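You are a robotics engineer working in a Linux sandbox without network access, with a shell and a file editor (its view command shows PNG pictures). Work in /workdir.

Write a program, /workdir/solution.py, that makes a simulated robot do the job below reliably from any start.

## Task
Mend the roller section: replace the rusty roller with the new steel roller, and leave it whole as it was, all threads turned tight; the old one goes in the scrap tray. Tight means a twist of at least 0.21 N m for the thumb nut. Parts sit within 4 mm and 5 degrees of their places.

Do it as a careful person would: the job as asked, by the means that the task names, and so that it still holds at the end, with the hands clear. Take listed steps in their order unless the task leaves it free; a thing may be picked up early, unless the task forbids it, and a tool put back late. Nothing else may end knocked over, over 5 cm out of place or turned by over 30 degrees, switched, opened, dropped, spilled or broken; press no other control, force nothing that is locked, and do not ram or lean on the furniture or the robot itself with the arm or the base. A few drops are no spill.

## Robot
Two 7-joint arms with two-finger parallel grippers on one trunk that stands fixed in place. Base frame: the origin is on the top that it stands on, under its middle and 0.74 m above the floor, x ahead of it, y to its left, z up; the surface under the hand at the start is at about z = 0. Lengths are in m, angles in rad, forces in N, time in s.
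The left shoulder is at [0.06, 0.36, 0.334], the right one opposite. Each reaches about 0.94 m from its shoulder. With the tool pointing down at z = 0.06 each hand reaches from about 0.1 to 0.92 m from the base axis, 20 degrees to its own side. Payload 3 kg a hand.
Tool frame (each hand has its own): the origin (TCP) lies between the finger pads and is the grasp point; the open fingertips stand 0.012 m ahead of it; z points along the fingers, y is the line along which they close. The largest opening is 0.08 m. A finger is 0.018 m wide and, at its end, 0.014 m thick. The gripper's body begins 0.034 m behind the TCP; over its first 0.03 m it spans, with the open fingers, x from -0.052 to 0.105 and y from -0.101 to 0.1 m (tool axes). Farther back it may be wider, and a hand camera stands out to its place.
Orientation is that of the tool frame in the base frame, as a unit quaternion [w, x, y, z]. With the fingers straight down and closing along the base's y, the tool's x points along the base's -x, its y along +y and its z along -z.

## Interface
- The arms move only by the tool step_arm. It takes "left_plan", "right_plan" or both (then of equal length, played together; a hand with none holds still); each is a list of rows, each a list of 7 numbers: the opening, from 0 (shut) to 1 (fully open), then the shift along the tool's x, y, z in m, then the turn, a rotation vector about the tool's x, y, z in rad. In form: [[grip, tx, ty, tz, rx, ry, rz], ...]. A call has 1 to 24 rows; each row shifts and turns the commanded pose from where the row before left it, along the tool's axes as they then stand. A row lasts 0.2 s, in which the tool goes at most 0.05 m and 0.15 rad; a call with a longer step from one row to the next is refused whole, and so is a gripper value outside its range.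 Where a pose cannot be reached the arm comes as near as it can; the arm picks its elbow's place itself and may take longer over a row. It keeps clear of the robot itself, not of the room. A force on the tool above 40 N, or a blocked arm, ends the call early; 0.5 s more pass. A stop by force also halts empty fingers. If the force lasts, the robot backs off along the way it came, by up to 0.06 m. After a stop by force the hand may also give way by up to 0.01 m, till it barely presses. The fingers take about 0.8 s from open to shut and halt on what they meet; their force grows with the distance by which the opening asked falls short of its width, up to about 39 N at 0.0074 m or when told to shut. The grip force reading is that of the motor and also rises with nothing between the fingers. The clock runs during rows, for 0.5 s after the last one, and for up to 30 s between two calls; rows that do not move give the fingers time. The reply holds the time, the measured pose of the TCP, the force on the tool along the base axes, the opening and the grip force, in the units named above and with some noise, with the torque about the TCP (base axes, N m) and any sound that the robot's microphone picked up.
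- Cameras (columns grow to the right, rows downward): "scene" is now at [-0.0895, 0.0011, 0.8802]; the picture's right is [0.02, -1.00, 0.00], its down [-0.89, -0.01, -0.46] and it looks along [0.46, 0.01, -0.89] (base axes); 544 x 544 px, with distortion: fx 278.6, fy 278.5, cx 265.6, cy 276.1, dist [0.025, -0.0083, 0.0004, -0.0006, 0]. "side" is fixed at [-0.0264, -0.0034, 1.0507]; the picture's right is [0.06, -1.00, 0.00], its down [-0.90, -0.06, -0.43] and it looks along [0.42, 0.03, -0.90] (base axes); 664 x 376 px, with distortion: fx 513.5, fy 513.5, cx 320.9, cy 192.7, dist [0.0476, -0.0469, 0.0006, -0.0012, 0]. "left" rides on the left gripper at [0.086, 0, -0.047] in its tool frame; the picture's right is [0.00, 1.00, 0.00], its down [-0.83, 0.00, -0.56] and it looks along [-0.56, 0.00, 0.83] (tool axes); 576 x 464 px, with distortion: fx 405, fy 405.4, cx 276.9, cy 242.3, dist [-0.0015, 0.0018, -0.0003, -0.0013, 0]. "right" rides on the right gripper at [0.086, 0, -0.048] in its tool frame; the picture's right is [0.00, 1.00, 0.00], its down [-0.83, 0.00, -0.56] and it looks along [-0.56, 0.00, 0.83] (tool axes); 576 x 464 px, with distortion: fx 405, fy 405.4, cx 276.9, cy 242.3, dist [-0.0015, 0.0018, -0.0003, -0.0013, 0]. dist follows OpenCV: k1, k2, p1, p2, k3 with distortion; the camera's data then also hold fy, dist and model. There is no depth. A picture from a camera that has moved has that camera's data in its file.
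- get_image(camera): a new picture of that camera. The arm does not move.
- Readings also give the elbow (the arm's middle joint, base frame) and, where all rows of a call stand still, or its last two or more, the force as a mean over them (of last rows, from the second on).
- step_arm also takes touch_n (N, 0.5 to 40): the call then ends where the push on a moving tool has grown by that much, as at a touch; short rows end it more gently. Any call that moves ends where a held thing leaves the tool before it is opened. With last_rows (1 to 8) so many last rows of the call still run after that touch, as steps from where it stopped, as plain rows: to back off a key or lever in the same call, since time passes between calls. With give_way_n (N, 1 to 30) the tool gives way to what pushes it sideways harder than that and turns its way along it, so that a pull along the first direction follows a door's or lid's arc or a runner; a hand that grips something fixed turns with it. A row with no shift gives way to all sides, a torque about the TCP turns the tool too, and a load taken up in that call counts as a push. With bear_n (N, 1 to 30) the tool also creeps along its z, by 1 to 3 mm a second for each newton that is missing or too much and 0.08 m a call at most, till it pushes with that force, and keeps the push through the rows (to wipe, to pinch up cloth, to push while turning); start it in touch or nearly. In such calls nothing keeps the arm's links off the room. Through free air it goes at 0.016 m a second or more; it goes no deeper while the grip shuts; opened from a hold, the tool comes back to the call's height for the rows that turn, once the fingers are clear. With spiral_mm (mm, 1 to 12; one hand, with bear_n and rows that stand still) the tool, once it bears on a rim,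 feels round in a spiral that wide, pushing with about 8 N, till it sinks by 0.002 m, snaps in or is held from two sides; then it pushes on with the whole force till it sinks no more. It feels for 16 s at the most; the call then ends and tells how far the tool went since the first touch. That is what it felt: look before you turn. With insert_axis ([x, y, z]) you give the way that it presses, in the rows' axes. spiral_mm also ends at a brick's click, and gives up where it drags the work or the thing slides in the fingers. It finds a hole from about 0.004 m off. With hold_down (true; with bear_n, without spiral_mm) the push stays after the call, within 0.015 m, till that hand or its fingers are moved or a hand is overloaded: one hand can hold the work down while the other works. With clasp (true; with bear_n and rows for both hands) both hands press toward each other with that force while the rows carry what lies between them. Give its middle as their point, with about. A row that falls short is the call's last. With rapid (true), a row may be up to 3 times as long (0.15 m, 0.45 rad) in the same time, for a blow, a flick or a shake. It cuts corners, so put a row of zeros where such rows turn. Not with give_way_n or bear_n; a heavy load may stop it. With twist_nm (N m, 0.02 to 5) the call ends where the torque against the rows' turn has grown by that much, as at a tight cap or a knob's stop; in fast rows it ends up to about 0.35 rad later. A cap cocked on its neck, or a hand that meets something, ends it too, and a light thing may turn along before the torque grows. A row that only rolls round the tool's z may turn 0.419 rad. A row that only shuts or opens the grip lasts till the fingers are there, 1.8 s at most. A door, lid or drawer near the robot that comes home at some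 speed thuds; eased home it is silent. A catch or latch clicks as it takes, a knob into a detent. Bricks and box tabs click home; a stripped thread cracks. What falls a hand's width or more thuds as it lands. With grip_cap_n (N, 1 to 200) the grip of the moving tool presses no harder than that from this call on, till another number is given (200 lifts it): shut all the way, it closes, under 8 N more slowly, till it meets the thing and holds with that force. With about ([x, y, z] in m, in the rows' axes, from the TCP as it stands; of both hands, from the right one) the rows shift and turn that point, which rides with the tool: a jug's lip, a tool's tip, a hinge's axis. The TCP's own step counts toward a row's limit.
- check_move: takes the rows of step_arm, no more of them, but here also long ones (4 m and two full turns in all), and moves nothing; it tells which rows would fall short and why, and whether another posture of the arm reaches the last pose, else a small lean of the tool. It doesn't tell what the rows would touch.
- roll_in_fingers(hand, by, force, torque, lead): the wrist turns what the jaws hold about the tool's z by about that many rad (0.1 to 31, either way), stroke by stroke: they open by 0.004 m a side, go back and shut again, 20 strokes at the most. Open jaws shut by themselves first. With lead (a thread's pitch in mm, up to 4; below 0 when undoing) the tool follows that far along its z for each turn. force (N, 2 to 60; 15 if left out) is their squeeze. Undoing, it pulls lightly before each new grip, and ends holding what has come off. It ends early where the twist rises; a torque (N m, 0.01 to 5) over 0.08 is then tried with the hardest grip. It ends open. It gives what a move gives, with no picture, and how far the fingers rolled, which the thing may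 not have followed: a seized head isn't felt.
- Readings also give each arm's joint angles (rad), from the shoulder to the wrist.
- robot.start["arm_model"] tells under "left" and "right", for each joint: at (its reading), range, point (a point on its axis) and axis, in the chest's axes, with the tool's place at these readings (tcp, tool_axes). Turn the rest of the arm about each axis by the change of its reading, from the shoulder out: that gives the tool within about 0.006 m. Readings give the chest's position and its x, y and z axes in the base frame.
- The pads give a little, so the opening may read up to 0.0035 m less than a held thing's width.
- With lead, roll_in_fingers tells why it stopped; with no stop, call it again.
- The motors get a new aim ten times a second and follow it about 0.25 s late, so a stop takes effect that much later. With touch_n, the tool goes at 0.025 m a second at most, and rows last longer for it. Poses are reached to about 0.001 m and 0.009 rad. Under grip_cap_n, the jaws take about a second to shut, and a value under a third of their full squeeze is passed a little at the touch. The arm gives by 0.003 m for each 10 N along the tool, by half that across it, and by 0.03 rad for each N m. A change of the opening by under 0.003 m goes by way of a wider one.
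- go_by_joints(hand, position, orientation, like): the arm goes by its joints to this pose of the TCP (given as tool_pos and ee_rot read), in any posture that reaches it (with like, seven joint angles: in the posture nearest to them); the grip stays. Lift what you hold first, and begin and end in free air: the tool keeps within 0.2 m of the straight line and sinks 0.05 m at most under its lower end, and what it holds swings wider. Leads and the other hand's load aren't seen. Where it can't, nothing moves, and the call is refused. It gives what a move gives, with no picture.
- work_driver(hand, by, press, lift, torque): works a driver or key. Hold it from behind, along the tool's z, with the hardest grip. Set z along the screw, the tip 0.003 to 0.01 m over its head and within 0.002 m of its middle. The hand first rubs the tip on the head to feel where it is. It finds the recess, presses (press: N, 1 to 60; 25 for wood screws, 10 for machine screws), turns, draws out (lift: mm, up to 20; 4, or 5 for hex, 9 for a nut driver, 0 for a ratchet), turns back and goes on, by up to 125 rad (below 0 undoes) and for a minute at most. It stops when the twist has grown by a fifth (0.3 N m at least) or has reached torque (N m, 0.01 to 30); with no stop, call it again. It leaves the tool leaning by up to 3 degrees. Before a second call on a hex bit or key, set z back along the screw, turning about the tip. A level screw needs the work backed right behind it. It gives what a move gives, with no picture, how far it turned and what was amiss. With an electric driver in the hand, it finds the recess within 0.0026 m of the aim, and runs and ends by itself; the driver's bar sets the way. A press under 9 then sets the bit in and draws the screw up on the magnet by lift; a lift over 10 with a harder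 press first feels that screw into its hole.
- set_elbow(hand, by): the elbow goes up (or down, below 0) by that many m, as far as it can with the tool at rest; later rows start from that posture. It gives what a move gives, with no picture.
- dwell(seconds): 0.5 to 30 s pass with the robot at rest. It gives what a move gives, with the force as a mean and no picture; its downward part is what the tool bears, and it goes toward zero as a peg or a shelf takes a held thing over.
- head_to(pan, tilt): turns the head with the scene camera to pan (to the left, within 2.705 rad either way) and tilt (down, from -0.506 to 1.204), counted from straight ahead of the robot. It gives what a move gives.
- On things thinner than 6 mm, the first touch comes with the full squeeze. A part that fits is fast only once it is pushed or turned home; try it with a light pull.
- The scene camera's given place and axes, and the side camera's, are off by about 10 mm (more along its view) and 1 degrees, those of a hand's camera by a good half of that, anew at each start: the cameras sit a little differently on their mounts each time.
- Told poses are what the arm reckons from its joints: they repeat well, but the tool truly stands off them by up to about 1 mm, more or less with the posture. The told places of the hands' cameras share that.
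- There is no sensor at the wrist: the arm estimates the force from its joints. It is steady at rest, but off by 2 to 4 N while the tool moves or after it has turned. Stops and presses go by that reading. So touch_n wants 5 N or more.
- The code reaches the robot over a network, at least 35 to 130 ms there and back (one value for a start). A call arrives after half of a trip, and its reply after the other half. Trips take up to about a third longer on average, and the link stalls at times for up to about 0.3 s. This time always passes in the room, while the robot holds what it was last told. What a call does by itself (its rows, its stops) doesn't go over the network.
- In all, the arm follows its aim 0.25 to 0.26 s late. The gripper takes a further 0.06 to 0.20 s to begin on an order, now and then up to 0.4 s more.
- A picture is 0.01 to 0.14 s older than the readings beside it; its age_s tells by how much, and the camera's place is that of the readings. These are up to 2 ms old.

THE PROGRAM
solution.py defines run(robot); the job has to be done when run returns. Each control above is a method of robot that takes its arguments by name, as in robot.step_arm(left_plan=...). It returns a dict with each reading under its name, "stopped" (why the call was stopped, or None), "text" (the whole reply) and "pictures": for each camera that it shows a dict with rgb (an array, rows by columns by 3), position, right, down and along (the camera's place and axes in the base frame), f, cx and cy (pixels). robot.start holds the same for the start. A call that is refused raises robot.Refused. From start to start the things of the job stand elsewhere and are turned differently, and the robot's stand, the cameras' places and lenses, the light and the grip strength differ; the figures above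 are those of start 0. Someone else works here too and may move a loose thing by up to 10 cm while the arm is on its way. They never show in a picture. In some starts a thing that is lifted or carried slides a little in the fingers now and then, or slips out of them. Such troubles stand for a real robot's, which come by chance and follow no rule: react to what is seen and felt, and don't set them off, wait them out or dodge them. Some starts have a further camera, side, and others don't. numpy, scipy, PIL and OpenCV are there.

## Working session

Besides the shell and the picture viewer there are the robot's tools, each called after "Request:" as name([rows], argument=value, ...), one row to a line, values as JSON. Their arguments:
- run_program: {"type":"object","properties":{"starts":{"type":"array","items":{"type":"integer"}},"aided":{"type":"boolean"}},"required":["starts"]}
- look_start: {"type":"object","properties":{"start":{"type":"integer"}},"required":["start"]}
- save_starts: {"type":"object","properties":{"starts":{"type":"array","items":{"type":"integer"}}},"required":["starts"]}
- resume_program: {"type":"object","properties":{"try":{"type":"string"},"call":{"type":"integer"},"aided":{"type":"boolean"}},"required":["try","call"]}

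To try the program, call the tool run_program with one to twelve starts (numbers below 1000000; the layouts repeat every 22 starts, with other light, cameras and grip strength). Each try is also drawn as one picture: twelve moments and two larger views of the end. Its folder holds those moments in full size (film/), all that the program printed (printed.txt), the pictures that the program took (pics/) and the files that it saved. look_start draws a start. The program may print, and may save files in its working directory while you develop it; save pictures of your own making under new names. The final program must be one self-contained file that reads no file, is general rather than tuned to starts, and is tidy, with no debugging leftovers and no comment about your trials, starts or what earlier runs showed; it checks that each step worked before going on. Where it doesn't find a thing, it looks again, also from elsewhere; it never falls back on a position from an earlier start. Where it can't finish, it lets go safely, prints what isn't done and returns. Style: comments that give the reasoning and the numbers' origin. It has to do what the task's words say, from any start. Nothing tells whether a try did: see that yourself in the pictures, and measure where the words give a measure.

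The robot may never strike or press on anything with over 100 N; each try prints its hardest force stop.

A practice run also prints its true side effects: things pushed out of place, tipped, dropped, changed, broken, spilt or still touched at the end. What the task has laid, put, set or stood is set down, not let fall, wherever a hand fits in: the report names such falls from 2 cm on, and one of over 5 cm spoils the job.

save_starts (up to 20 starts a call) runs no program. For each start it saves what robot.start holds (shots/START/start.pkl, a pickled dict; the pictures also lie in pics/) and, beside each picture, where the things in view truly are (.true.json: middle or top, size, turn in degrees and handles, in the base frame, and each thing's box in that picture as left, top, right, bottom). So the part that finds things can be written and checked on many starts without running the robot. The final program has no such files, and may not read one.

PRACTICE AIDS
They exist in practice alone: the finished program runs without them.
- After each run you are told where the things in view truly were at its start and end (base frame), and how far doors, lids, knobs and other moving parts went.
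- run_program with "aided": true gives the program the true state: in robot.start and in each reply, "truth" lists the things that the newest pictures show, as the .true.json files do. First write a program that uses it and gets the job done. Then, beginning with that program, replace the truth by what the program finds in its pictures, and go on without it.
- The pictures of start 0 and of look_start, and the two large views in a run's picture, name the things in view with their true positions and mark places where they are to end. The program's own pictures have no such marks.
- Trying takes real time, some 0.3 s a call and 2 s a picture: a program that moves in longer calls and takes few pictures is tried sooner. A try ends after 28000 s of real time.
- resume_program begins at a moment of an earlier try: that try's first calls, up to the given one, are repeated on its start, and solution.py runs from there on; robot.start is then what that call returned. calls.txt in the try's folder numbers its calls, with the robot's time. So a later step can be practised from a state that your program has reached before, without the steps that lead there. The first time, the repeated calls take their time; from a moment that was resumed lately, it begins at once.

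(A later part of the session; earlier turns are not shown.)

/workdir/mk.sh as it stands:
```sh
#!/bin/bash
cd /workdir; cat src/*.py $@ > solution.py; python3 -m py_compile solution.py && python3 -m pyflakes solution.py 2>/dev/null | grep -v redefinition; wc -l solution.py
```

```bash
cd /workdir; sed -n 381,720p src/f_job.py; cat dbg.py; cat res.py
```

```text
        arm.jaws(0)
        thing.handled = True
        self.check_grip(thing)
        self.in_hand = compose(inverse(goal), thing.pose)

    def lift(self, thing):
        if self.on_stud(thing, thing.pose):
            self.unscrew(thing)
        # 15 N is four times a roller's weight.
        start = self.arm.pose
        height = LOW if start[2] < 0.04 else max(thing.carry, start[2] + 0.004)
        if self.arm.feel(at_height(start, min(start[2] + 0.02, height)), 15, step=0.005):
            raise Trouble(f'the {thing.name} is stuck')
        self.held = thing
        self.arm.go(at_height(start, height), step=0.01)
        self.check_grip(thing)

    def pick_up(self, thing, goals):
        """Lifts the thing, or else brings it to where it can be lifted."""
        for arm in self.arms_for(thing.pose, *goals):
            before = thing.pose
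            self.find(thing, arm)
            if self.frame.gap_to(before[:3]) == 0 and apart(before, thing.pose) > 0.005:
                # It may have moved with the frame.
                thing.pose = before
                self.find(self.frame, arm)
                self.find(thing, arm)
            self.use(arm, thing.pose)
            grips = [(thing.holds, goals)]
            if self.on_stud(thing, thing.pose):
                grips = [([thing.hold(0)], goals)]
            elif thing.round:
                # As a last resort, the fingers' sloping backs may nudge the tray.
                grips += [(LEANING,), (LEANING, (), TIPS)]
            for grip in grips:
                with contextlib.suppress(OutOfReach):
                    self.grasp(thing, *grip)
                    return self.lift(thing)
            if thing is self.new:
                with contextlib.suppress(OutOfReach):
                    return self.draw_out(thing)
        raise Trouble(f'neither arm reaches the {thing.name}')

    def fetch(self, thing, goals=()):
        """Ends with the thing right side up in an upright hand, and lifted clear."""
        for _ in range(4):
            if self.held is not thing:
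                self.pick_up(thing, goals)
            if self.held and abs(self.in_hand[4]) > (0.06 if thing.round else 0.25):
                self.park()
            elif self.held and overturned(self.in_hand):
                self.turn_over(thing)
                self.park()
            elif self.held:
                return
        raise Trouble(f'the {thing.name} cannot be brought into the hand')

    def draw_out(self, roller):
        """Where the hand reaches only an end of the roller, it slides the roller that way and lets go."""
        self.grasp(roller, [roller.hold(along) for along in (-0.065, -0.08, -0.09)])
        shift = (0.04 - self.in_hand[0]) * heading(self.arm.pose[5])
        self.arm.go(moved(self.arm.pose, shift + 0.001 * UP), step=0.004)
        roller.pose = moved(roller.pose, shift)
        self.let_go(roller)

    def turn_over(self, nut):
        """A nut that fell on its head is passed to the other hand, which takes it from the far side."""
        giver, taker = sorted(self.arms, key=lambda arm: arm is not self.arm)
        giver.rise()
        try:
            giver.swing(FACING)
            self.check_grip(nut)
            self.check_hold()
            # The two pairs of fingers cross at a right angle.
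            taker.swing(FOLDED)
            taker.swing(FACING - np.r_[np.zeros(6), np.pi / 2])
            taker.jaws(nut.opening + 0.004)
            for back in (0.04, 0.04, 0, 0):
                taker.shift(point(giver.pose, self.in_hand[:3] - (nut.above + back) * UP) - taker.pose[:3])
            taker.jaws(0)
            if taker.gap > nut.size[1] - 0.004:
                self.arm, self.in_hand = taker, inverse(nut.hold(0))
        finally:
            free = giver if self.arm is taker else taker
            free.jaws(nut.opening + 0.004)
            free.shift(0.08 * rotation(free.pose)[:, 2])
            free.stow()
            self.arm.face(BENCH)
        self.check_grip(nut)

    def check_hold(self):
        """Measures how the thing sits in the fingers, for it may have slid. False if that does not show."""
        thing, view = self.held, self.arm.look()
        view = view.within(view.hand)
        slack = thing.slack([0.005, 0.0005, 0.002], 0.03, 0.003) * [1, 1, 1, 0.1, 1, 1]
        best = 0.0, self.in_hand
        for shift in (0, 0.005, -0.005, 0.012, -0.012):
            share, pose = refine(view, thing.parts, moved(self.in_hand, [shift, 0, 0]), slack)
            # Of two fits that are about as good, the one with the smaller slide is the likelier.
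            best = max(best, (share - 8 * abs(pose[0] - self.in_hand[0]), pose), key=first_of)
            if share > 0.85:
                break
        if seen := best[0] > thing.good - 0.05:
            self.in_hand = best[1]
        return seen

    def hand_for(self, pose):
        return compose(pose, inverse(self.in_hand))

    def arrive(self, holder, seats):
        """Brings the load to one of these poses in the frame or the tray, but not yet down. Returns the hand's goal.

        Just short of it, one picture tells how the load sits and another whether the holder has been moved.
        """
        back, inward = self.held.peek

        def plan(seat):
            hand = self.hand_for(compose(holder.pose, seat))
            aside = inward / RAIL_V * (holder.pose[:3] - hand[:3]) - back * heading(hand[5])
            return [at_height(moved(hand, aside), self.held.carry + 0.01 * any(aside)), at_height(hand, self.held.carry), hand]

        for found_anew in (False, True):
            seat = seats[self.travel([plan(seat) for seat in seats])]
            self.check_grip(self.held)
            if not self.check_hold():
                raise Trouble(f'the {self.held.name} sits badly in the fingers')
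            share, pose = self.measure(self.look(holder), holder, holder.pose)
            if share > holder.good:
                self.place(holder, pose)
            if share > holder.good or found_anew:
                break
            self.find(holder)
        self.arm.go(plan(seat)[1])
        return plan(seat)[2]

    def let_go(self, thing):
        self.held = None
        self.arm.jaws(thing.opening)
        self.arm.go(moved(self.arm.pose, 0.03 * UP), step=0.01)

    def set_down(self, hand):
        """Lowers the load till it stands, with the hand at about that pose, and lets go."""
        thing, arm = self.held, self.arm
        arm.feel(moved(hand, 0.012 * UP), 9, step=0.005)
        if arm.pose[2] > hand[2] + 0.016:
            self.bumps.append(hand)
            raise Trouble(f'something is in the way of the {thing.name}')
        if not arm.feel(moved(hand, -0.012 * UP), 6, step=0.002) and arm.pose[2] > hand[2] + 0.003:
            raise Trouble(f'the {thing.name} did not touch down')
        thing.pose = compose(arm.pose, self.in_hand)
        self.let_go(thing)

    def free_spots(self, thing):
        """Poses on the bench near the hand, with room for the thing and for the hand."""
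        arm = self.arm
        x, y = np.mgrid[0.1:0.7:0.015, -0.7:0.7:0.015].reshape(2, -1)
        places = np.c_[x, y, 0 * x + thing.size[2] / 2]
        places = places[(arm.strain(places) < 0.025) & (self.room(places) > 0.025)]
        for bump in self.bumps:
            places = places[apart(places, bump) > 0.08]
        here = self.gate(arm.pose)[:3]
        across = (self.frame.gap_to(np.linspace(here, places, 20)) == 0).mean(axis=0)
        # The arm that will put the thing back must reach it too.
        strain = arm.strain(places) + self.arms_for(point(self.frame.pose, thing.seat[:3]))[0].strain(places)
        distance = apart(places, here) + across * (4 if thing.round else 0.5) + 4 * strain
        spots = []
        for yaw in arm.pose[5] + np.arange(-8, 8) * np.pi / 8:
            spot = np.r_[0, 0, 0, np.pi * overturned(self.in_hand), 0, yaw]
            room = self.room(places[:, None] + point(spot, thing.spine())).min(axis=1)
            hand_room = self.room(places[:, None] + point(self.hand_for(spot), HAND)).min(axis=1)
            cost = (distance + 0.02 * abs(yaw - arm.pose[5])
                    + 15 * (np.maximum(0.055 - room, 0) + np.maximum(MARGIN - hand_room, 0)))
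            spots += [(cost[k], moved(spot, places[k])) for k in np.argsort(cost)[:7:6]]
        return [spot for _, spot in sorted(spots, key=first_of)][:12]

    def park(self):
        hands = [self.hand_for(spot) for spot in self.free_spots(self.held)]
        self.set_down(hands[self.travel([[at_height(hand, self.held.carry), hand] for hand in hands])])

    def seat(self, thing):
        """Lowers the held thing onto its place in the frame, and keeps hold of it."""
        arm = self.arm
        # A nut is set on with the wrist wound back, ready for a long first stroke.
        best = arm.easy_yaw(self.frame.pose) + 1.5 if thing.round else arm.bearing(self.frame.pose)
        hand = self.arrive(self.frame, sorted(thing.seats(), key=lambda seat: abs(wrap(self.frame.pose[5] + seat[5] - best))))
        # So far over its place, a keeper or a nut meets the stud's end, and a roller's body would meet a rail.
        rim = RAIL[2] + ROLLER_RADIUS - AXLE_Z if thing is self.new else STUD_TOP + thing.size[2] / 2 - thing.seat[2]
        arm.settle(moved(hand, (rim + 0.003) * UP))
        if not arm.feel(moved(hand, -0.012 * UP), 6, step=0.002):
            raise Trouble(f'the {thing.name} did not touch down')
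        # What stops on the pins' tips or in the slots' mouths, 11 mm up, slides home when it is let go.
        highest = hand[2] + min(rim - 0.003, 0.014)
        if arm.pose[2] > highest:
            arm.play([[0] * 7] * 4, bear_n=8, spiral_mm=4)
        if arm.pose[2] > highest:
            raise Trouble(f'the {thing.name} does not go in')
        self.check_grip(thing)
        thing.pose = compose(arm.pose, self.in_hand)

    def confirm(self, thing):
        """Looks whether the thing sits in its place.

        The task allows 4 mm, and a picture is good to 1 mm. A nut that is a turn short of its seat is not tight.
        """
        self.find(thing, self.arm)
        off = compose(inverse(compose(self.frame.pose, thing.seat)), thing.pose)
        if np.hypot(*off[:2]) > 0.003 or off[2] + abs(off[4]) * thing.size[0] / 4 > (PITCH if thing.round else 0.003):
            raise Trouble(f'the {thing.name} does not sit in its place')

    # ---- The threads

    def regrip(self, axis, z, yaw):
        self.arm.spin(0.042, yaw)
        self.arm.go(level(axis * FLAT + z * UP, yaw))

    def unscrew(self, nut):
        """Turns the gripped nut, stroke by stroke, till it comes off in the fingers."""
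        arm, axis = self.arm, nut.pose[:3]
        easy, first, turned = arm.easy_yaw(axis), nut.pose[2] + nut.above, 0
        # A nut that stands high has been turned before, or has slipped back onto its stud, and may be off already.
        needed = THREAD + 2 if nut.pose[2] < NUT_Z + 0.002 else 0
        for _ in range(13):
            if turned >= needed and not arm.feel(moved(arm.pose, 0.008 * UP), 7, step=0.002):
                return
            # A nut that is off rests on the thread's end.
            self.regrip(axis, min(first + LEAD * turned, STUD_TOP + 0.002 + nut.above), easy - STROKE)
            arm.spin(0, easy + STROKE, LEAD * 2 * STROKE)
            self.check_grip(nut)
            turned += 2 * STROKE
        raise Trouble('the nut does not come off')

    def screw_on(self, nut):
        """Turns the held nut, which rests on the thread's end, till it is tight."""
        arm, turned = self.arm, 1.5
        # The first stroke, about the nut's own axis, starts the thread before the fingers let go.
        arm.go(*(self.hand_for(nut.pose - [0, 0, 0.0003 + LEAD * angle, 0, 0, angle]) for angle in np.linspace(0, turned, 12)))
        self.held, nut.pose = None, compose(self.frame.pose, nut.seat)
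        tight = False
        for _ in range(10):
            to_go = max(THREAD - turned, 0)
            self.regrip(nut.pose[:3], nut.pose[2] + nut.above + LEAD * to_go, arm.pose[5])
            rolled, stopped = arm.tighten(min(to_go + 3, 31))
            # The twist is only an estimate, so a stop must come near the thread's end, and is tried once more.
            if tight:
                return
            turned += rolled
            tight = stopped and turned > THREAD - 2.5
        raise Trouble('the nut does not get tight')

    # ---- The job

    def lies_aside(self, thing):
        places = point(thing.pose, thing.spine())
        return thing.pose[2] < thing.size[2] and min(self.frame.gap_to(places).min(), self.tray.gap_to(places).min()) > 0

    def take_off(self, thing):
        if thing.handled and not self.held:
            self.find(thing)
        if self.held or not self.lies_aside(thing):
            self.fetch(thing)
            if thing in self.keepers:
                self.check_hold()
            self.park()
            self.find(thing, self.arm)
        if not self.lies_aside(thing):
            raise Trouble(f'the {thing.name} does not lie on the free bench')

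    def scrap(self, roller):
        # The tray's floor is 4 mm thick, and it is 25 mm longer than the roller at each end.
        spots = [level([along, 0, 0.004], yaw) for along in (0, -0.015, 0.015) for yaw in (0, np.pi)]
        self.fetch(roller, [compose(self.tray.pose, spot) for spot in spots])
        self.set_down(self.arrive(self.tray, spots))
        self.find(roller, self.arm)
        if self.tray.gap_to(point(roller.pose, roller.spine())).max() > 0 or roller.pose[2] > 0.03:
            raise Trouble('the rusty roller does not lie in the tray')

    def put_on(self, thing):
        self.fetch(thing, [compose(self.frame.pose, seat) for seat in thing.seats()])
        self.seat(thing)
        if thing in self.nuts:
            self.screw_on(thing)
        self.let_go(thing)
        self.confirm(thing)

    def recover(self, afresh):
        """After trouble: notes a lost load and lifts the hand clear. Afresh, the next try has a new grip and posture."""
        arm = self.arm
        if arm is None:
            return
        if self.held and not self.gripping(self.held):
            self.held.pose = level(self.on_bench(self.held, compose(arm.pose, self.in_hand)), arm.pose[5])
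            self.held = None
        if not self.held:
            arm.jaws(min(arm.gap + 0.012, 0.054))
        arm.go(at_height(arm.pose, max(arm.pose[2], CARRY)), step=0.01)
        if afresh:
            if self.held:
                self.park()
            self.use(None)

    def attempt(self, step, *things):
        for count in range(TRIES + 1):
            try:
                if count:
                    self.recover(afresh=count % 2 == 0)
                if count < TRIES:
                    step(*things)
                    return True
            except (Trouble, self.robot.Refused) as trouble:
                print(f'Trouble: {trouble}.')
        return False

    def steps(self):
        for step, things in ((self.take_off, self.nuts), (self.take_off, self.keepers), (self.scrap, [self.old]),
                             (self.put_on, [self.new]), (self.put_on, self.keepers), (self.put_on, self.nuts)):
            for thing in sorted(things, key=lambda thing: not self.serves(point(self.frame.pose, thing.seat[:3]))):
                yield step, thing

    def work(self):
        for arm in self.arms:
            arm.rise()
            arm.stow()
        if not self.attempt(self.survey):
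            print('Not done: the whole job. Nothing has been taken apart.')
        else:
            steps = self.steps()
            for step, thing in steps:
                if not self.attempt(step, thing):
                    print('Not done:', ', '.join(f'{step.__name__.replace("_", " ")} the {thing.name}'
                                                 for step, thing in [(step, thing), *steps]))
        self.use(None)


def run(robot):
    Job(robot).work()

# ================= development shim (not part of the final program) =================
import builtins, pickle, time, traceback, inspect
_LOG=open('log.txt','w',buffering=1)
np.set_printoptions(precision=4,suppress=True,linewidth=200)
_S=dict(call=0,t=0,truth=[],depth=0,shot=None,fits=[],job=None)
class _Abort(BaseException): pass
_LIMIT=dict(troubles=5,t=2400)
def print(*a,**k):
    builtins.print('[%4d %5.0f]'%(_S['call'],_S['t'])+' '*_S['depth'],*a,file=_LOG,**k)
    if str(a[0]).startswith('Trouble'): _S['n']=_S.get('n',0)+1
class _Proxy:
    def __init__(s,r): s._r=r; s.start=r.start; s.Refused=r.Refused
    def __getattr__(s,n):
        f=getattr(s._r,n)
        def g(**k):
            if _S.get('n',0)>=_LIMIT['troubles'] or _S['t']>_LIMIT['t'] or _S['t']-_S.get('t0',0)>600: raise _Abort()
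            _S['call']+=1
            try: rep=f(**k)
            except s.Refused as e:
                print('REFUSED',n,str(e)[:200]); raise
            _S['t']=rep.get('t',_S['t'])
            if n=='get_image': _S['truth']=rep.get('truth',[]); _S['shot']=(_S['call'],k['camera'])
            if n=='roll_in_fingers': print('  roll',k['by'].__round__(1),rep['fingers rolled'],rep['strokes'],(rep['stopped'] or '')[:60],'z %.4f'%rep[k['hand']+'_tool_pos'][2])
            if n=='step_arm':
                side='left' if 'left_plan' in k else 'right'; _S['rep']=(side,rep)
                if rep['stopped']: print('  stop:',rep['stopped'].split(':',1)[-1][:38],'z %.4f'%rep[side+'_tool_pos'][2],'F',rep[side+'_wrist_force'],'grip',rep[side+'_finger_gap'],rep[side+'_finger_force'])
            for l in rep.get('text','').split('\n'):
                if 'sound' in l or 'heard' in l: print('  SOUND',l[:120])
            return rep
        return g
_NAMES={'new roller':'steel roller','keeper':'yellow keeper bar','frame':'roller section frame'}
def _err(name,pose):
    T=[t for t in _S['truth'] if t['name']==_NAMES.get(name,name) and 'centre' in t]
    if not T: return ''
    t=min(T,key=lambda t:np.linalg.norm(np.array(t['centre'])-pose[:3])); c=np.array(t['centre'])*([1,1,0] if name=='frame' else 1)
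    dy=0 if name=='thumb nut' else np.degrees(wrap(pose[5]-np.radians(t['yaw']+(90 if name in('frame','keeper') else 0)),np.pi))
    return 'ERR %s %.1f tilt %s'%(((pose[:3]-c)*1000).round(1),dy,t['tilt'])
_fit=fit
def fit(views,parts,pose,slack,mount=None,mount_slack=None,reaches=REACHES):
    tr=[]; out=_fit(views,parts,pose,slack,mount,mount_slack,reaches,tr)
    per=''
    if tr and len(views)==1:
        w,m=tr[0][4],tr[0][5]; per=' '.join('%d:%d/%d'%(i,(abs(m[w==i])<1.5).sum(),(w==i).sum()) for i in np.unique(w))
    if out[2]>=_S.get('best',0): _S['per']=per; _S['best']=out[2]
    job=_S['job']; names=[i for i,t in enumerate(job.things) if t.parts is parts]
    _S['fits'].append(dict(by=inspect.stack(0)[2].function,shot=_S['shot'],thing=names,guess=np.array(pose),slack=np.array(slack),out=out,truth=_S['truth'],mount=job.arm.mount if job.arm else None,side=job.arm.side if job.arm else None,
        gap=job.arm.gap if job.arm else None,poses=[t.pose for t in job.things],held=job.things.index(job.held) if job.held else None,in_hand=job.in_hand,in_camera=job.arm.in_camera if job.arm else None,idle=getattr(job,'idle',())))
    return out
def _wrap(name,after=None,quiet=False):
    f=getattr(Job,name)
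    def g(self,*a,**k):
        lab=' '.join(getattr(x,'name',getattr(x,'side','')) for x in a).strip()
        if not quiet: print(name,lab,self.arm.side if self.arm else '-')
        if name in('survey','take_off','scrap','put_on'): _S['t0']=_S['t']
        _S['depth']+=1; _S['best']=0
        try: r=f(self,*a,**k)
        finally: _S['depth']-=1
        if after and not (name=='measure' and inspect.stack(0)[1].function in ('best_fit','<listcomp>')): print(' '+name,lab,after(self,r,*a))
        return r
    setattr(Job,name,g)
for _n in ('survey','take_off','scrap','put_on','unscrew','screw_on','draw_out','overview','recover','park','turn_over'): _wrap(_n)
_wrap('best_fit',lambda s,r,v,t,*a:'%.2f %s %s'%(r[0],r[1],_err(t.name,r[1]) if r[0] else ''),True)
_wrap('measure',lambda s,r,v,t,g:'%.2f %s d %s %s | %s'%(r[0],r[1],((r[1]-g)*1000).round(1),_err(t.name,r[1]),_S['per'][:70]),True)
_wrap('calibrate',lambda s,r,a:'share %.2f mount %s frame %s %s'%(_S['fits'][-1]['out'][2],a.mount,s.frame.pose,_err('frame',s.frame.pose)),True)
_wrap('check_hold',lambda s,r:'%s %s %.2f %s %s | %s'%(s.held.name,r,_S['best'],(s.in_hand*1000).round(1),_err(s.held.name,compose(s.arm.pose,s.in_hand)),_S['per']),True)
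_wrap('head_matches',lambda s,r,v,t:' ; '.join('%s %s'%(p[[0,1,5]].round(2),_err(t.name,p)) for p in r[:2]),True)
_wrap('grasp',lambda s,r,t,*h:'%s in %s gap %.4f F %s q %s'%(s.arm.pose,s.in_hand.round(3),s.arm.gap,_S['rep'][1][s.arm.side+'_finger_force'],s.arm.joints.round(1)),True)
_wrap('free_spots',lambda s,r,t:'%s room %.3f'%(r[0][[0,1,5]],s.room(r[0][None,:3])[0]) if r else 'none',True)
_wrap('seat',lambda s,r,t:'off %s q %s'%((compose(inverse(compose(s.frame.pose,t.seat)),t.pose)[:3]*1000).round(1),s.arm.joints.round(1)),True)
_wrap('confirm',lambda s,r,t:'off %s'%((compose(inverse(compose(s.frame.pose,t.seat)),t.pose)[:5]*1000).round(1)),True)
_go=Arm.feel
def _feel2(self,pose,force,step=0.004):
    if force==10: print('  wary leg',self.side,pose.round(2))
    return _go(self,pose,force,step)
Arm.feel=_feel2
_reaches=Arm.reaches
def _reaches2(self,way):
    r=_reaches(self,way)
    if not r: print('  unreachable',self.side,way[-1].round(3))
    return r
Arm.reaches=_reaches2
_init=Job.__init__
def _init2(self,robot): _S['job']=self; _init(self,robot)
Job.__init__=_init2
_run=run
def run(robot):
    t0=time.process_time()
    try: _run(_Proxy(robot))
    except _Abort: print('Not done: ABORT')
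    except Exception: print(traceback.format_exc()); builtins.print('CRASH')
    print('END cpu %.0f'%(time.process_time()-t0))
    pickle.dump(_S['fits'],open('fits.pkl','wb'))
    L=open('log.txt').read().split('\n')
    builtins.print('\n'.join(l[:110] for l in L if 'Trouble' in l or 'Not done' in l or 'END' in l)[-700:])
"""res.py RUN CALL ARM 'step:thing,...' [extra.py] : builds solution.py that goes on from that call"""
from off import *
import base64,subprocess
d='runs/'+sys.argv[1]; call=int(sys.argv[2]); side=sys.argv[3]
F=load(d); job,view,L=job_for(d)
cam=lambda f:f['shot'][1]
mounts={}
for f in F:
    if f['idle'] and f['mount'] is not None and cam(f)!='scene': mounts[cam(f)]=f['mount']
for f in F:
    if f['by']=='calibrate' or not f['idle']:
        if cam(f)!='scene' and cam(f) not in mounts or (f['by']!='measure' and np.abs(f['out'][1]).sum()>0): mounts[cam(f)]=f['out'][1]
first=next(f for f in F if all(p is not None for p in f['poses']) and f['by']!='calibrate' and f['name'].startswith('nut'))
for t,p in zip(job.things,first['poses']): t.pose=p
job.map_clutter(view)
f=next((f for f in F if f['shot'][0]>call),F[-1])
st=dict(poses=f['poses'],held=f['held'],in_hand=f['in_hand'],idle=f['idle'],mounts=mounts,low=job.low_clutter.data.astype(np.float16),tall=job.tall_clutter.data.astype(np.float16),side=side,steps=sys.argv[4],call=call)
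import zlib
code='''
import base64,zlib
_ST=pickle.loads(zlib.decompress(base64.b64decode(%r)))
_NM=['frame','tray','old','new','nut0','nut1','keeper0','keeper1']
def _restore(self):
    for t,p in zip(self.things,_ST['poses']): t.pose=p
    self.idle=_ST['idle']; self.held=None if _ST['held'] is None else self.things[_ST['held']]; self.in_hand=_ST['in_hand']
    self.low_clutter,self.tall_clutter=cKDTree(_ST['low'].astype(float)),cKDTree(_ST['tall'].astype(float))
    for a in self.arms:
        a.mount=_ST['mounts'][a.side]
        if a.side==_ST['side']:
            self.arm=a
            if self.held: a.opening=0
    self.old.seat=self.new.seat=level([[u for u in SLOTS if u not in self.idle][0],0,AXLE_Z],np.pi/2); self.frame.parts=bare_frame_parts(self.idle)
def _work(self):
    _restore(self)
    for s in _ST['steps'].split(','):
        a,b=s.split(':')
        if not self.attempt(getattr(self,a),self.things[_NM.index(b)]): print('Not done',s); break
    self.use(None)
Job.work=_work
_run2=run
def run(robot):
    prep(robot); _S['call']=_ST['call']+2; _S['t0']=_S['t']=robot.start['t']; _LIMIT['t']=robot.start['t']+2500; _run2(robot)
'''%base64.b64encode(zlib.compress(pickle.dumps(st)))
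open('/tmp/res_part.py','w').write(code)
print(subprocess.run(['./mk.sh','dbg.py','prep.py','/tmp/res_part.py']+sys.argv[5:],capture_output=True,text=True))
print({k:v.round(4) for k,v in mounts.items()},f['held'],[p.round(3) for p in f['poses']])
```

View /workdir/runs/034_start179/pics/287_left.png

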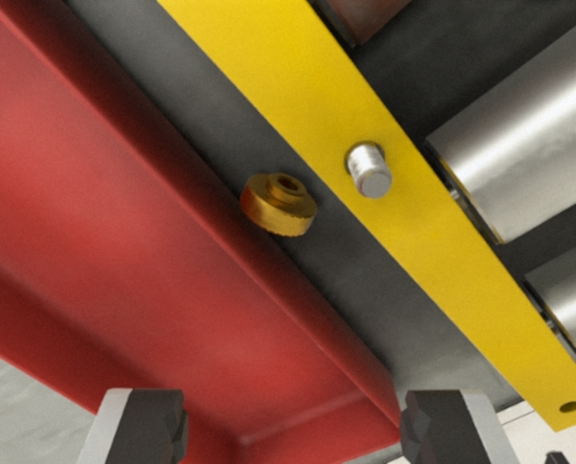

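```bash
cd /workdir; cat lg.sh; ./lg.sh 034 179 0 400 170 | grep -v unreach | head -60; ls runs | tail -30
```

```text
#!/bin/bash
# lg.sh run start from to [width]
awk -v a=$3 -v b=$4 '{n=substr($0,2,4)+0} n>=a&&n<=b' /workdir/runs/$1_start$2/log.txt | sed -E 's/ +/ /g; s/the force on the tool changed by as m/touch/; s/0\.([0-9]{3})[0-9]/.\1/g' | cut -c1-${5:-170}
[ 199 415] === DROP f 0 -0.143 [ 0.299 -0.057 0. ]
[ 204 429] recover left
[ 210 441] measure thumb nut 0.19 [ 0.305 -0.056 0.013 3.14 0.001 -4.618] d [ 6.3 1.5 5.2 3140.5 1.2 0. ] ERR [-8.8 9.7 -2.3] 0.0 tilt 90 | 0:9/44 3:1/12
[ 210 441] best_fit thumb nut 0.21 [ 0.228 0.022 0.008 3.142 -0.001 -0. ] ERR [-86.2 88. -7.1] 0.0 tilt 90
[ 213 446] best_fit thumb nut 0.40 [ 0.188 -0.198 0.006 -0. -0. 0. ] ERR [-126.4 -132.5 -9.3] 0.0 tilt 90
[ 213 446] best_fit thumb nut 0.50 [ 0.415 -0.021 0.072 0. -0. 0. ] ERR [101.2 45.4 56.7] 0.0 tilt 90
[ 213 446] overview left
[ 220 462] head_matches thumb nut [0.15 0.2 0. ] ERR [-117. -131. -0.5] 0.0 tilt 0 ; [ 0.17 -0.04 0. ] ERR [-144. 30. -7.5] 0.0 tilt 90
[ 230 479] best_fit thumb nut 0.16 [ 0.054 0.282 0.007 0. -0. 0. ] ERR [-212.4 -52.8 -1.1] 0.0 tilt 0
[ 230 479] best_fit thumb nut 0.54 [ 0.148 0.19 0.07 -0. -0. 0. ] ERR [-118. -145.2 62.4] 0.0 tilt 0
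[ 242 513] best_fit thumb nut 0.84 [ 0.323 -0.071 0.006 0. -0. 0. ] ERR [ 9.5 -5.1 -9. ] 0.0 tilt 90
[ 242 513] best_fit thumb nut 0.52 [ 0.261 -0.044 0.073 3.141 -0. 0. ] ERR [-53. 22.4 58.3] 0.0 tilt 90
[ 245 521] measure thumb nut 0.30 [ 0.313 -0.065 0.013 -0.002 -0.001 -0. ] d [-10.8 6. 6.9 -2.7 -1. -0. ] ERR [-1.3 0.8 -2.1] 0.0 tilt 90 | 0:16/48 2:4/13
[ 245 521] best_fit thumb nut 0.34 [ 0.316 -0.065 0.016 3.141 -0.001 0. ] ERR [2. 0.8 0.7] 0.0 tilt 90
[ 257 550] best_fit thumb nut 0.48 [ 0.603 0.079 0.009 3.142 -0.001 -0. ] ERR [289.2 145. -6.2] 0.0 tilt 90
[ 257 550] best_fit thumb nut 0.55 [ 0.288 0.192 0.072 3.142 -0. 0. ] ERR [ 22.4 -143.1 63.7] 0.0 tilt 0
[ 263 557] best_fit thumb nut 0.69 [ 0.359 0.322 0.009 3.141 -0. 0. ] ERR [ 92.6 -13.4 0.6] 0.0 tilt 0
[ 263 557] best_fit thumb nut 0.35 [ 0.125 0.655 0.079 -0.001 -0. -0. ] ERR [-140.9 320.5 71.2] 0.0 tilt 0
[ 275 587] measure thumb nut 0.25 [ 0.358 0.32 0.006 0. -0. 0. ] d [ -0.5 -1.4 -2.7 -3141. 0.2 -0. ] ERR [ 92.1 -14.9 -2.2] 0.0 tilt 0 | 0:9/27 2:1/9
[ 275 587] best_fit thumb nut 0.38 [ 0.338 0.395 0.008 3.142 -0.001 -0. ] ERR [72.5 60.1 0.2] 0.0 tilt 0
[ 278 594] best_fit thumb nut 0.27 [ 0.631 0.383 0.007 0. 0. -0. ] ERR [365.4 47.7 -0.9] 0.0 tilt 0
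[ 278 594] best_fit thumb nut 0.39 [0.407 0.307 0.073 3.141 0. 0. ] ERR [141.5 -28.4 64.9] 0.0 tilt 0
[ 289 623] best_fit thumb nut 0.68 [0.355 0.329 0.009 3.142 0. 0. ] ERR [88.7 -6. 0.8] 0.0 tilt 0
[ 289 623] best_fit thumb nut 0.61 [0.293 0.361 0.071 0. 0. 0. ] ERR [27. 26.1 63.4] 0.0 tilt 0
[ 301 652] measure thumb nut 0.34 [ 0.355 0.328 0.01 -0. 0. -0. ] d [ -0.2 -1.1 1.3 -3141.7 -0. -0. ] ERR [88.5 -7.2 2.1] 0.0 tilt 0 | 0:7/27 2:4/8
[ 301 652] best_fit thumb nut 0.40 [ 0.329 0.419 0.011 -0.001 0. -0. ] ERR [63. 84. 3.] 0.0 tilt 0
[ 325 664] measure thumb nut 0.00 [0.293 0.361 0.071 0. 0. 0. ] d [ 0. 0. 0. -0. -0. 0.] ERR [27. 26.1 63.4] 0.0 tilt 0 | 
[ 325 664] best_fit thumb nut 0.33 [ 0.319 0.399 0.072 -0. 0. -0. ] ERR [52.5 63.7 63.6] 0.0 tilt 0
[ 328 670] best_fit thumb nut 0.47 [ 0.589 0.114 0.007 0. -0. -0. ] ERR [275. 180.1 -7.8] 0.0 tilt 90
[ 328 670] best_fit thumb nut 0.48 [ 0.419 -0.104 0.073 -0. 0. 0. ] ERR [105.2 -38.5 58.1] 0.0 tilt 90
[ 331 677] best_fit thumb nut 0.52 [ 0.182 -0.197 0.008 -0. -0. -0. ] ERR [-132.1 -131. -7.2] 0.0 tilt 90
[ 331 677] best_fit thumb nut 0.36 [ 0.182 -0.176 0.072 0. -0. 0. ] ERR [-132.4 -109.8 57.3] 0.0 tilt 90
[ 334 683] best_fit thumb nut 0.33 [ 0.453 -0.198 0.009 3.141 -0.001 0. ] ERR [ 138.6 -132.5 -6.4] 0.0 tilt 90
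[ 334 683] best_fit thumb nut 0.34 [ 0.43 -0.182 0.072 0. 0.001 -0. ] ERR [ 115.7 -116.2 56.8] 0.0 tilt 90
[ 343 690] best_fit thumb nut 0.33 [ 0.205 -0.657 0.011 3.142 0. 0. ] ERR [-109. -590.7 -3.7] 0.0 tilt 90
[ 343 690] best_fit thumb nut 0.44 [ 0.165 -0.683 0.073 0. -0. -0. ] ERR [-148.8 -617.2 57.8] 0.0 tilt 90
[ 353 715] best_fit thumb nut 0.21 [ 0.633 -0.426 0.011 3.141 -0. -0. ] ERR [ 318.6 -359.7 -3.9] 0.0 tilt 90
[ 353 715] best_fit thumb nut 0.13 [ 0.585 -0.461 0.065 0. 0.001 0. ] ERR [ 270.5 -395.2 50.2] 0.0 tilt 90
[ 353 715] Trouble: the thumb nut was not found.
[ 353 715] recover right
[ 367 747] measure thumb nut 0.25 [ 0.306 -0.058 0.012 3.141 -0.001 -4.618] d [ 7.1 -0.2 4.3 3140.6 -0.7 0. ] ERR [-8. 8. -3.2] 0.0 tilt 90 | 0:10/43 3:3/11
[ 367 747] best_fit thumb nut 0.27 [ 0.227 0.021 0.009 3.142 -0.001 -0. ] ERR [-87. 87. -6.2] 0.0 tilt 90
[ 370 752] best_fit thumb nut 0.48 [ 0.321 -0.061 0.007 -0.001 -0. 0. ] ERR [ 6.8 4.8 -8.3] 0.0 tilt 90
[ 370 752] best_fit thumb nut 0.50 [ 0.416 -0.021 0.072 0. 0. 0. ] ERR [101.6 45.3 56.5] 0.0 tilt 90
[ 370 752] overview left
[ 377 768] head_matches thumb nut [0.15 0.2 0. ] ERR [-117. -131. -0.5] 0.0 tilt 0 ; [ 0.17 -0.04 0. ] ERR [-144. 30. -7.5] 0.0 tilt 90
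[ 387 786] best_fit thumb nut 0.26 [ 0.096 0.288 0.007 -0. -0. 0. ] ERR [-169.9 -47.3 -1.1] 0.0 tilt 0
[ 387 786] best_fit thumb nut 0.54 [ 0.148 0.189 0.071 -0. -0. 0. ] ERR [-117.6 -145.7 62.5] 0.0 tilt 0
[ 399 818] best_fit thumb nut 0.84 [ 0.323 -0.071 0.005 0. 0. -0. ] ERR [ 9.1 -5. -9.6] 0.0 tilt 90
[ 399 818] best_fit thumb nut 0.51 [ 0.151 -0.04 0.073 -0. -0. 0. ] ERR [-162.7 26.4 57.7] 0.0 tilt 90
020_start140
020_start143
020_start144
020_start151
021_start132
022_start140
023_start140
024_start144
025_start144
026_start144
027_start144
028_start144
029_start154
029_start156
029_start157
029_start158
029_start162
029_start165
030_start179
030_start180
030_start181
030_start182
030_start183
030_start185
030_start186
030_start188
031_start0
032_start0
033_start179
034_start179
```

```bash
cd /workdir; ./mk.sh dbg.py; grep -c "_TARGETS" solution.py
```

```text
1538 solution.py
0
```

Request:
run_program(starts=[199,203,207,211,212,213], aided=true)

```text
start 199: the program ran to its end; ended at 1353 s after 587 calls; force stops 0; side effects: none; picture: runs/035_start199/film.png
truly, at the start (base frame, m): roller section frame middle [0.283, -0.036, 0.039], turned -94.0 degrees; steel roller middle [0.171, -0.028, 0.045], turned -94.0 degrees; steel roller middle [0.202, 0.291, 0.028], turned -104.0 degrees; steel roller middle [0.321, -0.039, 0.045], turned -94.0 degrees; steel roller middle [0.396, -0.044, 0.045], turned -94.0 degrees; yellow keeper bar middle [0.292, 0.078, 0.057], turned -94.0 degrees; yellow keeper bar middle [0.275, -0.15, 0.057], turned -94.0 degrees; thumb nut middle [0.292, 0.078, 0.072], turned -94.0 degrees; thumb nut middle [0.275, -0.15, 0.072], turned -94.0 degrees; rusty roller middle [0.246, -0.033, 0.045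], turned -94.0 degrees; scrap tray top [0.265, -0.365, 0.004], turned -90.0 degrees; leaflet middle [0.582, -0.101, 0.133], turned -87.0 degrees; safety goggles middle [0.68, -0.57, 0.037], turned -65.0 degrees; tool box lid middle [0.689, 0.42, 0.167], turned to -0.0 degrees (shut 0.0, open 105.0); scrap tray middle [0.265, -0.365, 0.02], turned -90.0 degrees; tool box middle [0.69, 0.42, 0.062], turned -92.0 degrees
truly, at the end (base frame, m): roller section frame middle [0.283, -0.036, 0.039], turned -94.0 degrees; steel roller middle [0.171, -0.028, 0.045], turned -94.0 degrees; steel roller middle [0.246, -0.033, 0.045], turned 86.0 degrees; steel roller middle [0.321, -0.039, 0.045], turned -94.0 degrees; steel roller middle [0.395, -0.044, 0.045], turned -94.0 degrees; yellow keeper bar middle [0.291, 0.078, 0.057], turned 86.0 degrees; yellow keeper bar middle [0.275, -0.149, 0.057], turned -94.0 degrees; thumb nut middle [0.291, 0.078, 0.072], turned 104.0 degrees; thumb nut middle [0.275, -0.15, 0.072], turned -20.0 degrees; rusty roller middle [0.265, -0.366, 0.024], turned -90.0 degrees; scrap tray top [0.265, -0.365, 0.004], turned -90.0 degrees
truly, parts that move: tool box lid turns from 0 (shut) to 105 (open) degrees: -0 at the start, -0 to -0 on the way, -0 at the end
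[ 587  1353] END cpu 96

start 203: the program ran to its end; ended at 814 s after 399 calls; force stops 0; side effects: none; picture: runs/035_start203/film.png
truly, at the start (base frame, m): roller section frame middle [0.385, 0.057, 0.039], turned -102.0 degrees; steel roller middle [0.275, 0.079, 0.045], turned -102.0 degrees; steel roller middle [0.32, 0.354, 0.028], turned -66.0 degrees; steel roller middle [0.422, 0.049, 0.045], turned -102.0 degrees; steel roller middle [0.496, 0.034, 0.045], turned -102.0 degrees; yellow keeper bar middle [0.408, 0.169, 0.057], turned -102.0 degrees; yellow keeper bar middle [0.363, -0.055, 0.057], turned -102.0 degrees; thumb nut middle [0.408, 0.169, 0.072], turned -102.0 degrees; thumb nut middle [0.363, -0.055, 0.072], turned -102.0 degrees; rusty roller middle [0.349, 0.064, 0.045], turned -102.0 degrees; scrap tray top [0.265, -0.265, 0.004], turned -90.0 degrees; tool box lid middle [0.689, 0.52, 0.167], turned to -0.0 degrees (shut 0.0, open 105.0); leaflet middle [0.687, -0.035, 0.133], turned -90.0 degrees; tool box middle [0.69, 0.52, 0.062], turned -92.0 degrees; roller cradle middle [0.32, 0.354, 0.01], turned -66.0 degrees; scrap tray middle [0.265, -0.265, 0.02], turned -90.0 degrees
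truly, at the end (base frame, m): roller section frame middle [0.385, 0.057, 0.039], turned -101.0 degrees; steel roller middle [0.275, 0.079, 0.045], turned -101.0 degrees; steel roller middle [0.32, 0.354, 0.028], turned -66.0 degrees; steel roller middle [0.422, 0.049, 0.045], turned -101.0 degrees; steel roller middle [0.496, 0.034, 0.045], turned -101.0 degrees; yellow keeper bar middle [0.46, -0.325, 0.007], turned -12.0 degrees; yellow keeper bar middle [0.401, -0.296, 0.007], turned -25.0 degrees; thumb nut middle [0.429, 0.32, 0.008], turned -73.0 degrees; thumb nut middle [0.417, -0.192, 0.008], turned -150.0 degrees; rusty roller middle [0.335, -0.251, 0.02], turned 90.0 degrees; scrap tray top [0.254, -0.265, 0.004], turned -90.0 degrees; scrap tray middle [0.254, -0.265, 0.02], turned -90.0 degrees; leaflet middle [0.687, -0.035, 0.133], turned -90.0 degrees; safety goggles middle [0.68, -0.47, 0.037], turned -65.0 degrees
truly, parts that move: tool box lid turns from 0 (shut) to 105 (open) degrees: -0 at the start, -0 to -0 on the way, -0 at the end
[ 276   565] Trouble: the left arm stopped in row 14 (left hand): the held thing left the tool; the commanded 
[ 343   660] Trouble: the rusty roller sits badly in the fingers.
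[ 350   665] Trouble: the rusty roller sits badly in the fingers.
[ 391   796] Trouble: the rusty roller is no longer where it was.
[ 399   814] Trouble: the rusty roller is no longer where it was.
[ 399   814] Not done: ABORT
[ 399   814] END cpu 161

start 207: the program ran to its end; ended at 1410 s after 603 calls; force stops 0; side effects: none; picture: runs/035_start207/film.png
truly, at the start (base frame, m): roller section frame middle [0.279, 0.081, 0.039], turned -86.0 degrees; steel roller middle [0.166, 0.073, 0.045], turned -86.0 degrees; steel roller middle [0.346, 0.383, 0.028], turned -76.0 degrees; steel roller middle [0.316, 0.083, 0.045], turned -86.0 degrees; steel roller middle [0.391, 0.089, 0.045], turned -86.0 degrees; yellow keeper bar middle [0.271, 0.195, 0.057], turned -86.0 degrees; yellow keeper bar middle [0.286, -0.033, 0.057], turned -86.0 degrees; thumb nut middle [0.271, 0.195, 0.072], turned -86.0 degrees; thumb nut middle [0.286, -0.033, 0.072], turned -86.0 degrees; rusty roller middle [0.241, 0.078, 0.045], turned -86.0 degrees; scrap tray top [0.265, -0.265, 0.004], turned -90.0 degrees; leaflet middle [0.601, -0.029, 0.133], turned -98.0 degrees; tool box lid middle [0.689, 0.52, 0.167], turned to -0.0 degrees (shut 0.0, open 105.0); roller cradle middle [0.346, 0.383, 0.01], turned -76.0 degrees; safety goggles middle [0.68, -0.47, 0.037], turned -65.0 degrees; scrap tray middle [0.265, -0.265, 0.02], turned -90.0 degrees
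truly, at the end (base frame, m): roller section frame middle [0.279, 0.081, 0.039], turned -86.0 degrees; steel roller middle [0.166, 0.073, 0.045], turned -86.0 degrees; steel roller middle [0.241, 0.079, 0.045], turned -86.0 degrees; steel roller middle [0.316, 0.083, 0.045], turned -86.0 degrees; steel roller middle [0.391, 0.088, 0.045], turned -86.0 degrees; yellow keeper bar middle [0.271, 0.195, 0.057], turned 94.0 degrees; yellow keeper bar middle [0.286, -0.032, 0.057], turned -86.0 degrees; thumb nut middle [0.271, 0.195, 0.072], turned 138.0 degrees; thumb nut middle [0.286, -0.033, 0.072], turned -172.0 degrees; rusty roller middle [0.254, -0.266, 0.024], turned 88.0 degrees; scrap tray top [0.253, -0.264, 0.004], turned -92.0 degrees
truly, parts that move: tool box lid turns from 0 (shut) to 105 (open) degrees: -0 at the start, -0 to -0 on the way, -0 at the end
[ 313   639] Trouble: something is in the way of the rusty roller.
[ 385   756] Trouble: the keeper is no longer where it was.
[ 603  1410] END cpu 88

start 211: the program ran to its end; ended at 1237 s after 569 calls; force stops 0; side effects: none; picture: runs/035_start211/film.png
truly, at the start (base frame, m): roller section frame middle [0.362, 0.07, 0.039], turned -88.0 degrees; steel roller middle [0.25, 0.065, 0.045], turned -88.0 degrees; steel roller middle [0.22, 0.329, 0.028], turned -125.0 degrees; steel roller middle [0.399, 0.072, 0.045], turned -88.0 degrees; steel roller middle [0.474, 0.075, 0.045], turned -88.0 degrees; yellow keeper bar middle [0.357, 0.184, 0.057], turned -88.0 degrees; yellow keeper bar middle [0.367, -0.044, 0.057], turned -88.0 degrees; thumb nut middle [0.357, 0.184, 0.072], turned -88.0 degrees; thumb nut middle [0.367, -0.044, 0.072], turned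 -88.0 degrees; rusty roller middle [0.324, 0.069, 0.045], turned -88.0 degrees; scrap tray top [0.265, -0.265, 0.004], turned -90.0 degrees; leaflet middle [0.696, 0.02, 0.133], turned -88.0 degrees; tool box lid middle [0.689, 0.52, 0.167], turned to -0.0 degrees (shut 0.0, open 105.0); roller cradle middle [0.22, 0.329, 0.01], turned -125.0 degrees
truly, at the end (base frame, m): roller section frame middle [0.362, 0.07, 0.039], turned -88.0 degrees; steel roller middle [0.249, 0.065, 0.045], turned -88.0 degrees; steel roller middle [0.324, 0.068, 0.045], turned 92.0 degrees; steel roller middle [0.399, 0.071, 0.045], turned -88.0 degrees; steel roller middle [0.474, 0.075, 0.045], turned -88.0 degrees; yellow keeper bar middle [0.356, 0.184, 0.057], turned 92.0 degrees; yellow keeper bar middle [0.366, -0.044, 0.057], turned -88.0 degrees; thumb nut middle [0.357, 0.184, 0.072], turned 133.0 degrees; thumb nut middle [0.366, -0.044, 0.072], turned 146.0 degrees; rusty roller middle [0.266, -0.266, 0.024], turned -90.0 degrees; scrap tray top [0.265, -0.265, 0.004], turned -90.0 degrees
truly, parts that move: tool box lid turns from 0 (shut) to 105 (open) degrees: -0 at the start, -0 to -0 on the way, -0 at the end
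[ 569  1237] END cpu 103

start 212: the program ran to its end; ended at 1365 s after 619 calls; force stops 0; side effects: none; picture: runs/035_start212/film.png
truly, at the start (base frame, m): roller section frame middle [0.376, -0.003, 0.039], turned -90.0 degrees; steel roller middle [0.263, -0.003, 0.045], turned -90.0 degrees; steel roller middle [0.205, 0.283, 0.028], turned -102.0 degrees; steel roller middle [0.413, -0.003, 0.045], turned -90.0 degrees; steel roller middle [0.488, -0.003, 0.045], turned -90.0 degrees; yellow keeper bar middle [0.376, 0.111, 0.057], turned -90.0 degrees; yellow keeper bar middle [0.376, -0.117, 0.057], turned -90.0 degrees; thumb nut middle [0.376, 0.111, 0.072], turned -90.0 degrees; thumb nut middle [0.376, -0.117, 0.072], turned -90.0 degrees; rusty roller middle [0.338, -0.003, 0.045], turned -90.0 degrees; scrap tray top [0.265, -0.365, 0.004], turned -90.0 degrees; tool box lid middle [0.689, 0.42, 0.167], turned to -0.0 degrees (shut 0.0, open 105.0); scrap tray middle [0.265, -0.365, 0.02], turned -90.0 degrees; tool box middle [0.69, 0.42, 0.062], turned -92.0 degrees; leaflet middle [0.689, -0.054, 0.133], turned -87.0 degrees; safety goggles middle [0.68, -0.57, 0.037], turned -65.0 degrees
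truly, at the end (base frame, m): roller section frame middle [0.376, -0.003, 0.039], turned -90.0 degrees; steel roller middle [0.263, -0.003, 0.045], turned -90.0 degrees; steel roller middle [0.338, -0.002, 0.045], turned 90.0 degrees; steel roller middle [0.413, -0.003, 0.045], turned -90.0 degrees; steel roller middle [0.488, -0.003, 0.045], turned -90.0 degrees; yellow keeper bar middle [0.375, 0.111, 0.057], turned 90.0 degrees; yellow keeper bar middle [0.375, -0.117, 0.057], turned 90.0 degrees; thumb nut middle [0.376, 0.111, 0.072], turned 139.0 degrees; thumb nut middle [0.376, -0.117, 0.072], turned 152.0 degrees; rusty roller middle [0.265, -0.366, 0.024], turned -90.0 degrees; scrap tray top [0.265, -0.365, 0.004], turned -90.0 degrees
truly, parts that move: tool box lid turns from 0 (shut) to 105 (open) degrees: -0 at the start, -0 to -0 on the way, -0 at the end
[ 619  1365] END cpu 107

start 213: the program ran to its end; ended at 1232 s after 552 calls; force stops 0; side effects: none; picture: runs/035_start213/film.png
truly, at the start (base frame, m): roller section frame middle [0.336, -0.126, 0.039], turned -89.0 degrees; steel roller middle [0.223, -0.128, 0.045], turned -89.0 degrees; steel roller middle [0.174, 0.175, 0.02], turned 87.0 degrees; steel roller middle [0.373, -0.125, 0.045], turned -89.0 degrees; steel roller middle [0.448, -0.124, 0.045], turned -89.0 degrees; yellow keeper bar middle [0.333, -0.012, 0.057], turned -89.0 degrees; yellow keeper bar middle [0.338, -0.24, 0.057], turned -89.0 degrees; thumb nut middle [0.333, -0.012, 0.072], turned -89.0 degrees; thumb nut middle [0.338, -0.24, 0.072], turned -89.0 degrees; rusty roller middle [0.298, -0.127, 0.045], turned -89.0 degrees; scrap tray top [0.265, -0.465, 0.004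], turned -90.0 degrees; leaflet middle [0.647, -0.129, 0.133], turned -87.0 degrees; tool box lid middle [0.689, 0.32, 0.167], turned to -0.0 degrees (shut 0.0, open 105.0); tool box middle [0.69, 0.32, 0.062], turned -92.0 degrees; scrap tray middle [0.265, -0.465, 0.02], turned -90.0 degrees
truly, at the end (base frame, m): roller section frame middle [0.335, -0.126, 0.039], turned -89.0 degrees; steel roller middle [0.223, -0.128, 0.045], turned -89.0 degrees; steel roller middle [0.297, -0.126, 0.045], turned -89.0 degrees; steel roller middle [0.373, -0.125, 0.045], turned -89.0 degrees; steel roller middle [0.448, -0.123, 0.045], turned -89.0 degrees; yellow keeper bar middle [0.332, -0.012, 0.057], turned 91.0 degrees; yellow keeper bar middle [0.337, -0.239, 0.057], turned -89.0 degrees; thumb nut middle [0.333, -0.012, 0.072], turned 176.0 degrees; thumb nut middle [0.338, -0.24, 0.072], turned 172.0 degrees; rusty roller middle [0.266, -0.453, 0.024], turned -90.0 degrees; scrap tray top [0.265, -0.465, 0.004], turned -90.0 degrees
truly, parts that move: tool box lid turns from 0 (shut) to 105 (open) degrees: -0 at the start, -0 to -0 on the way, -0 at the end
[ 552  1232] END cpu 85
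```

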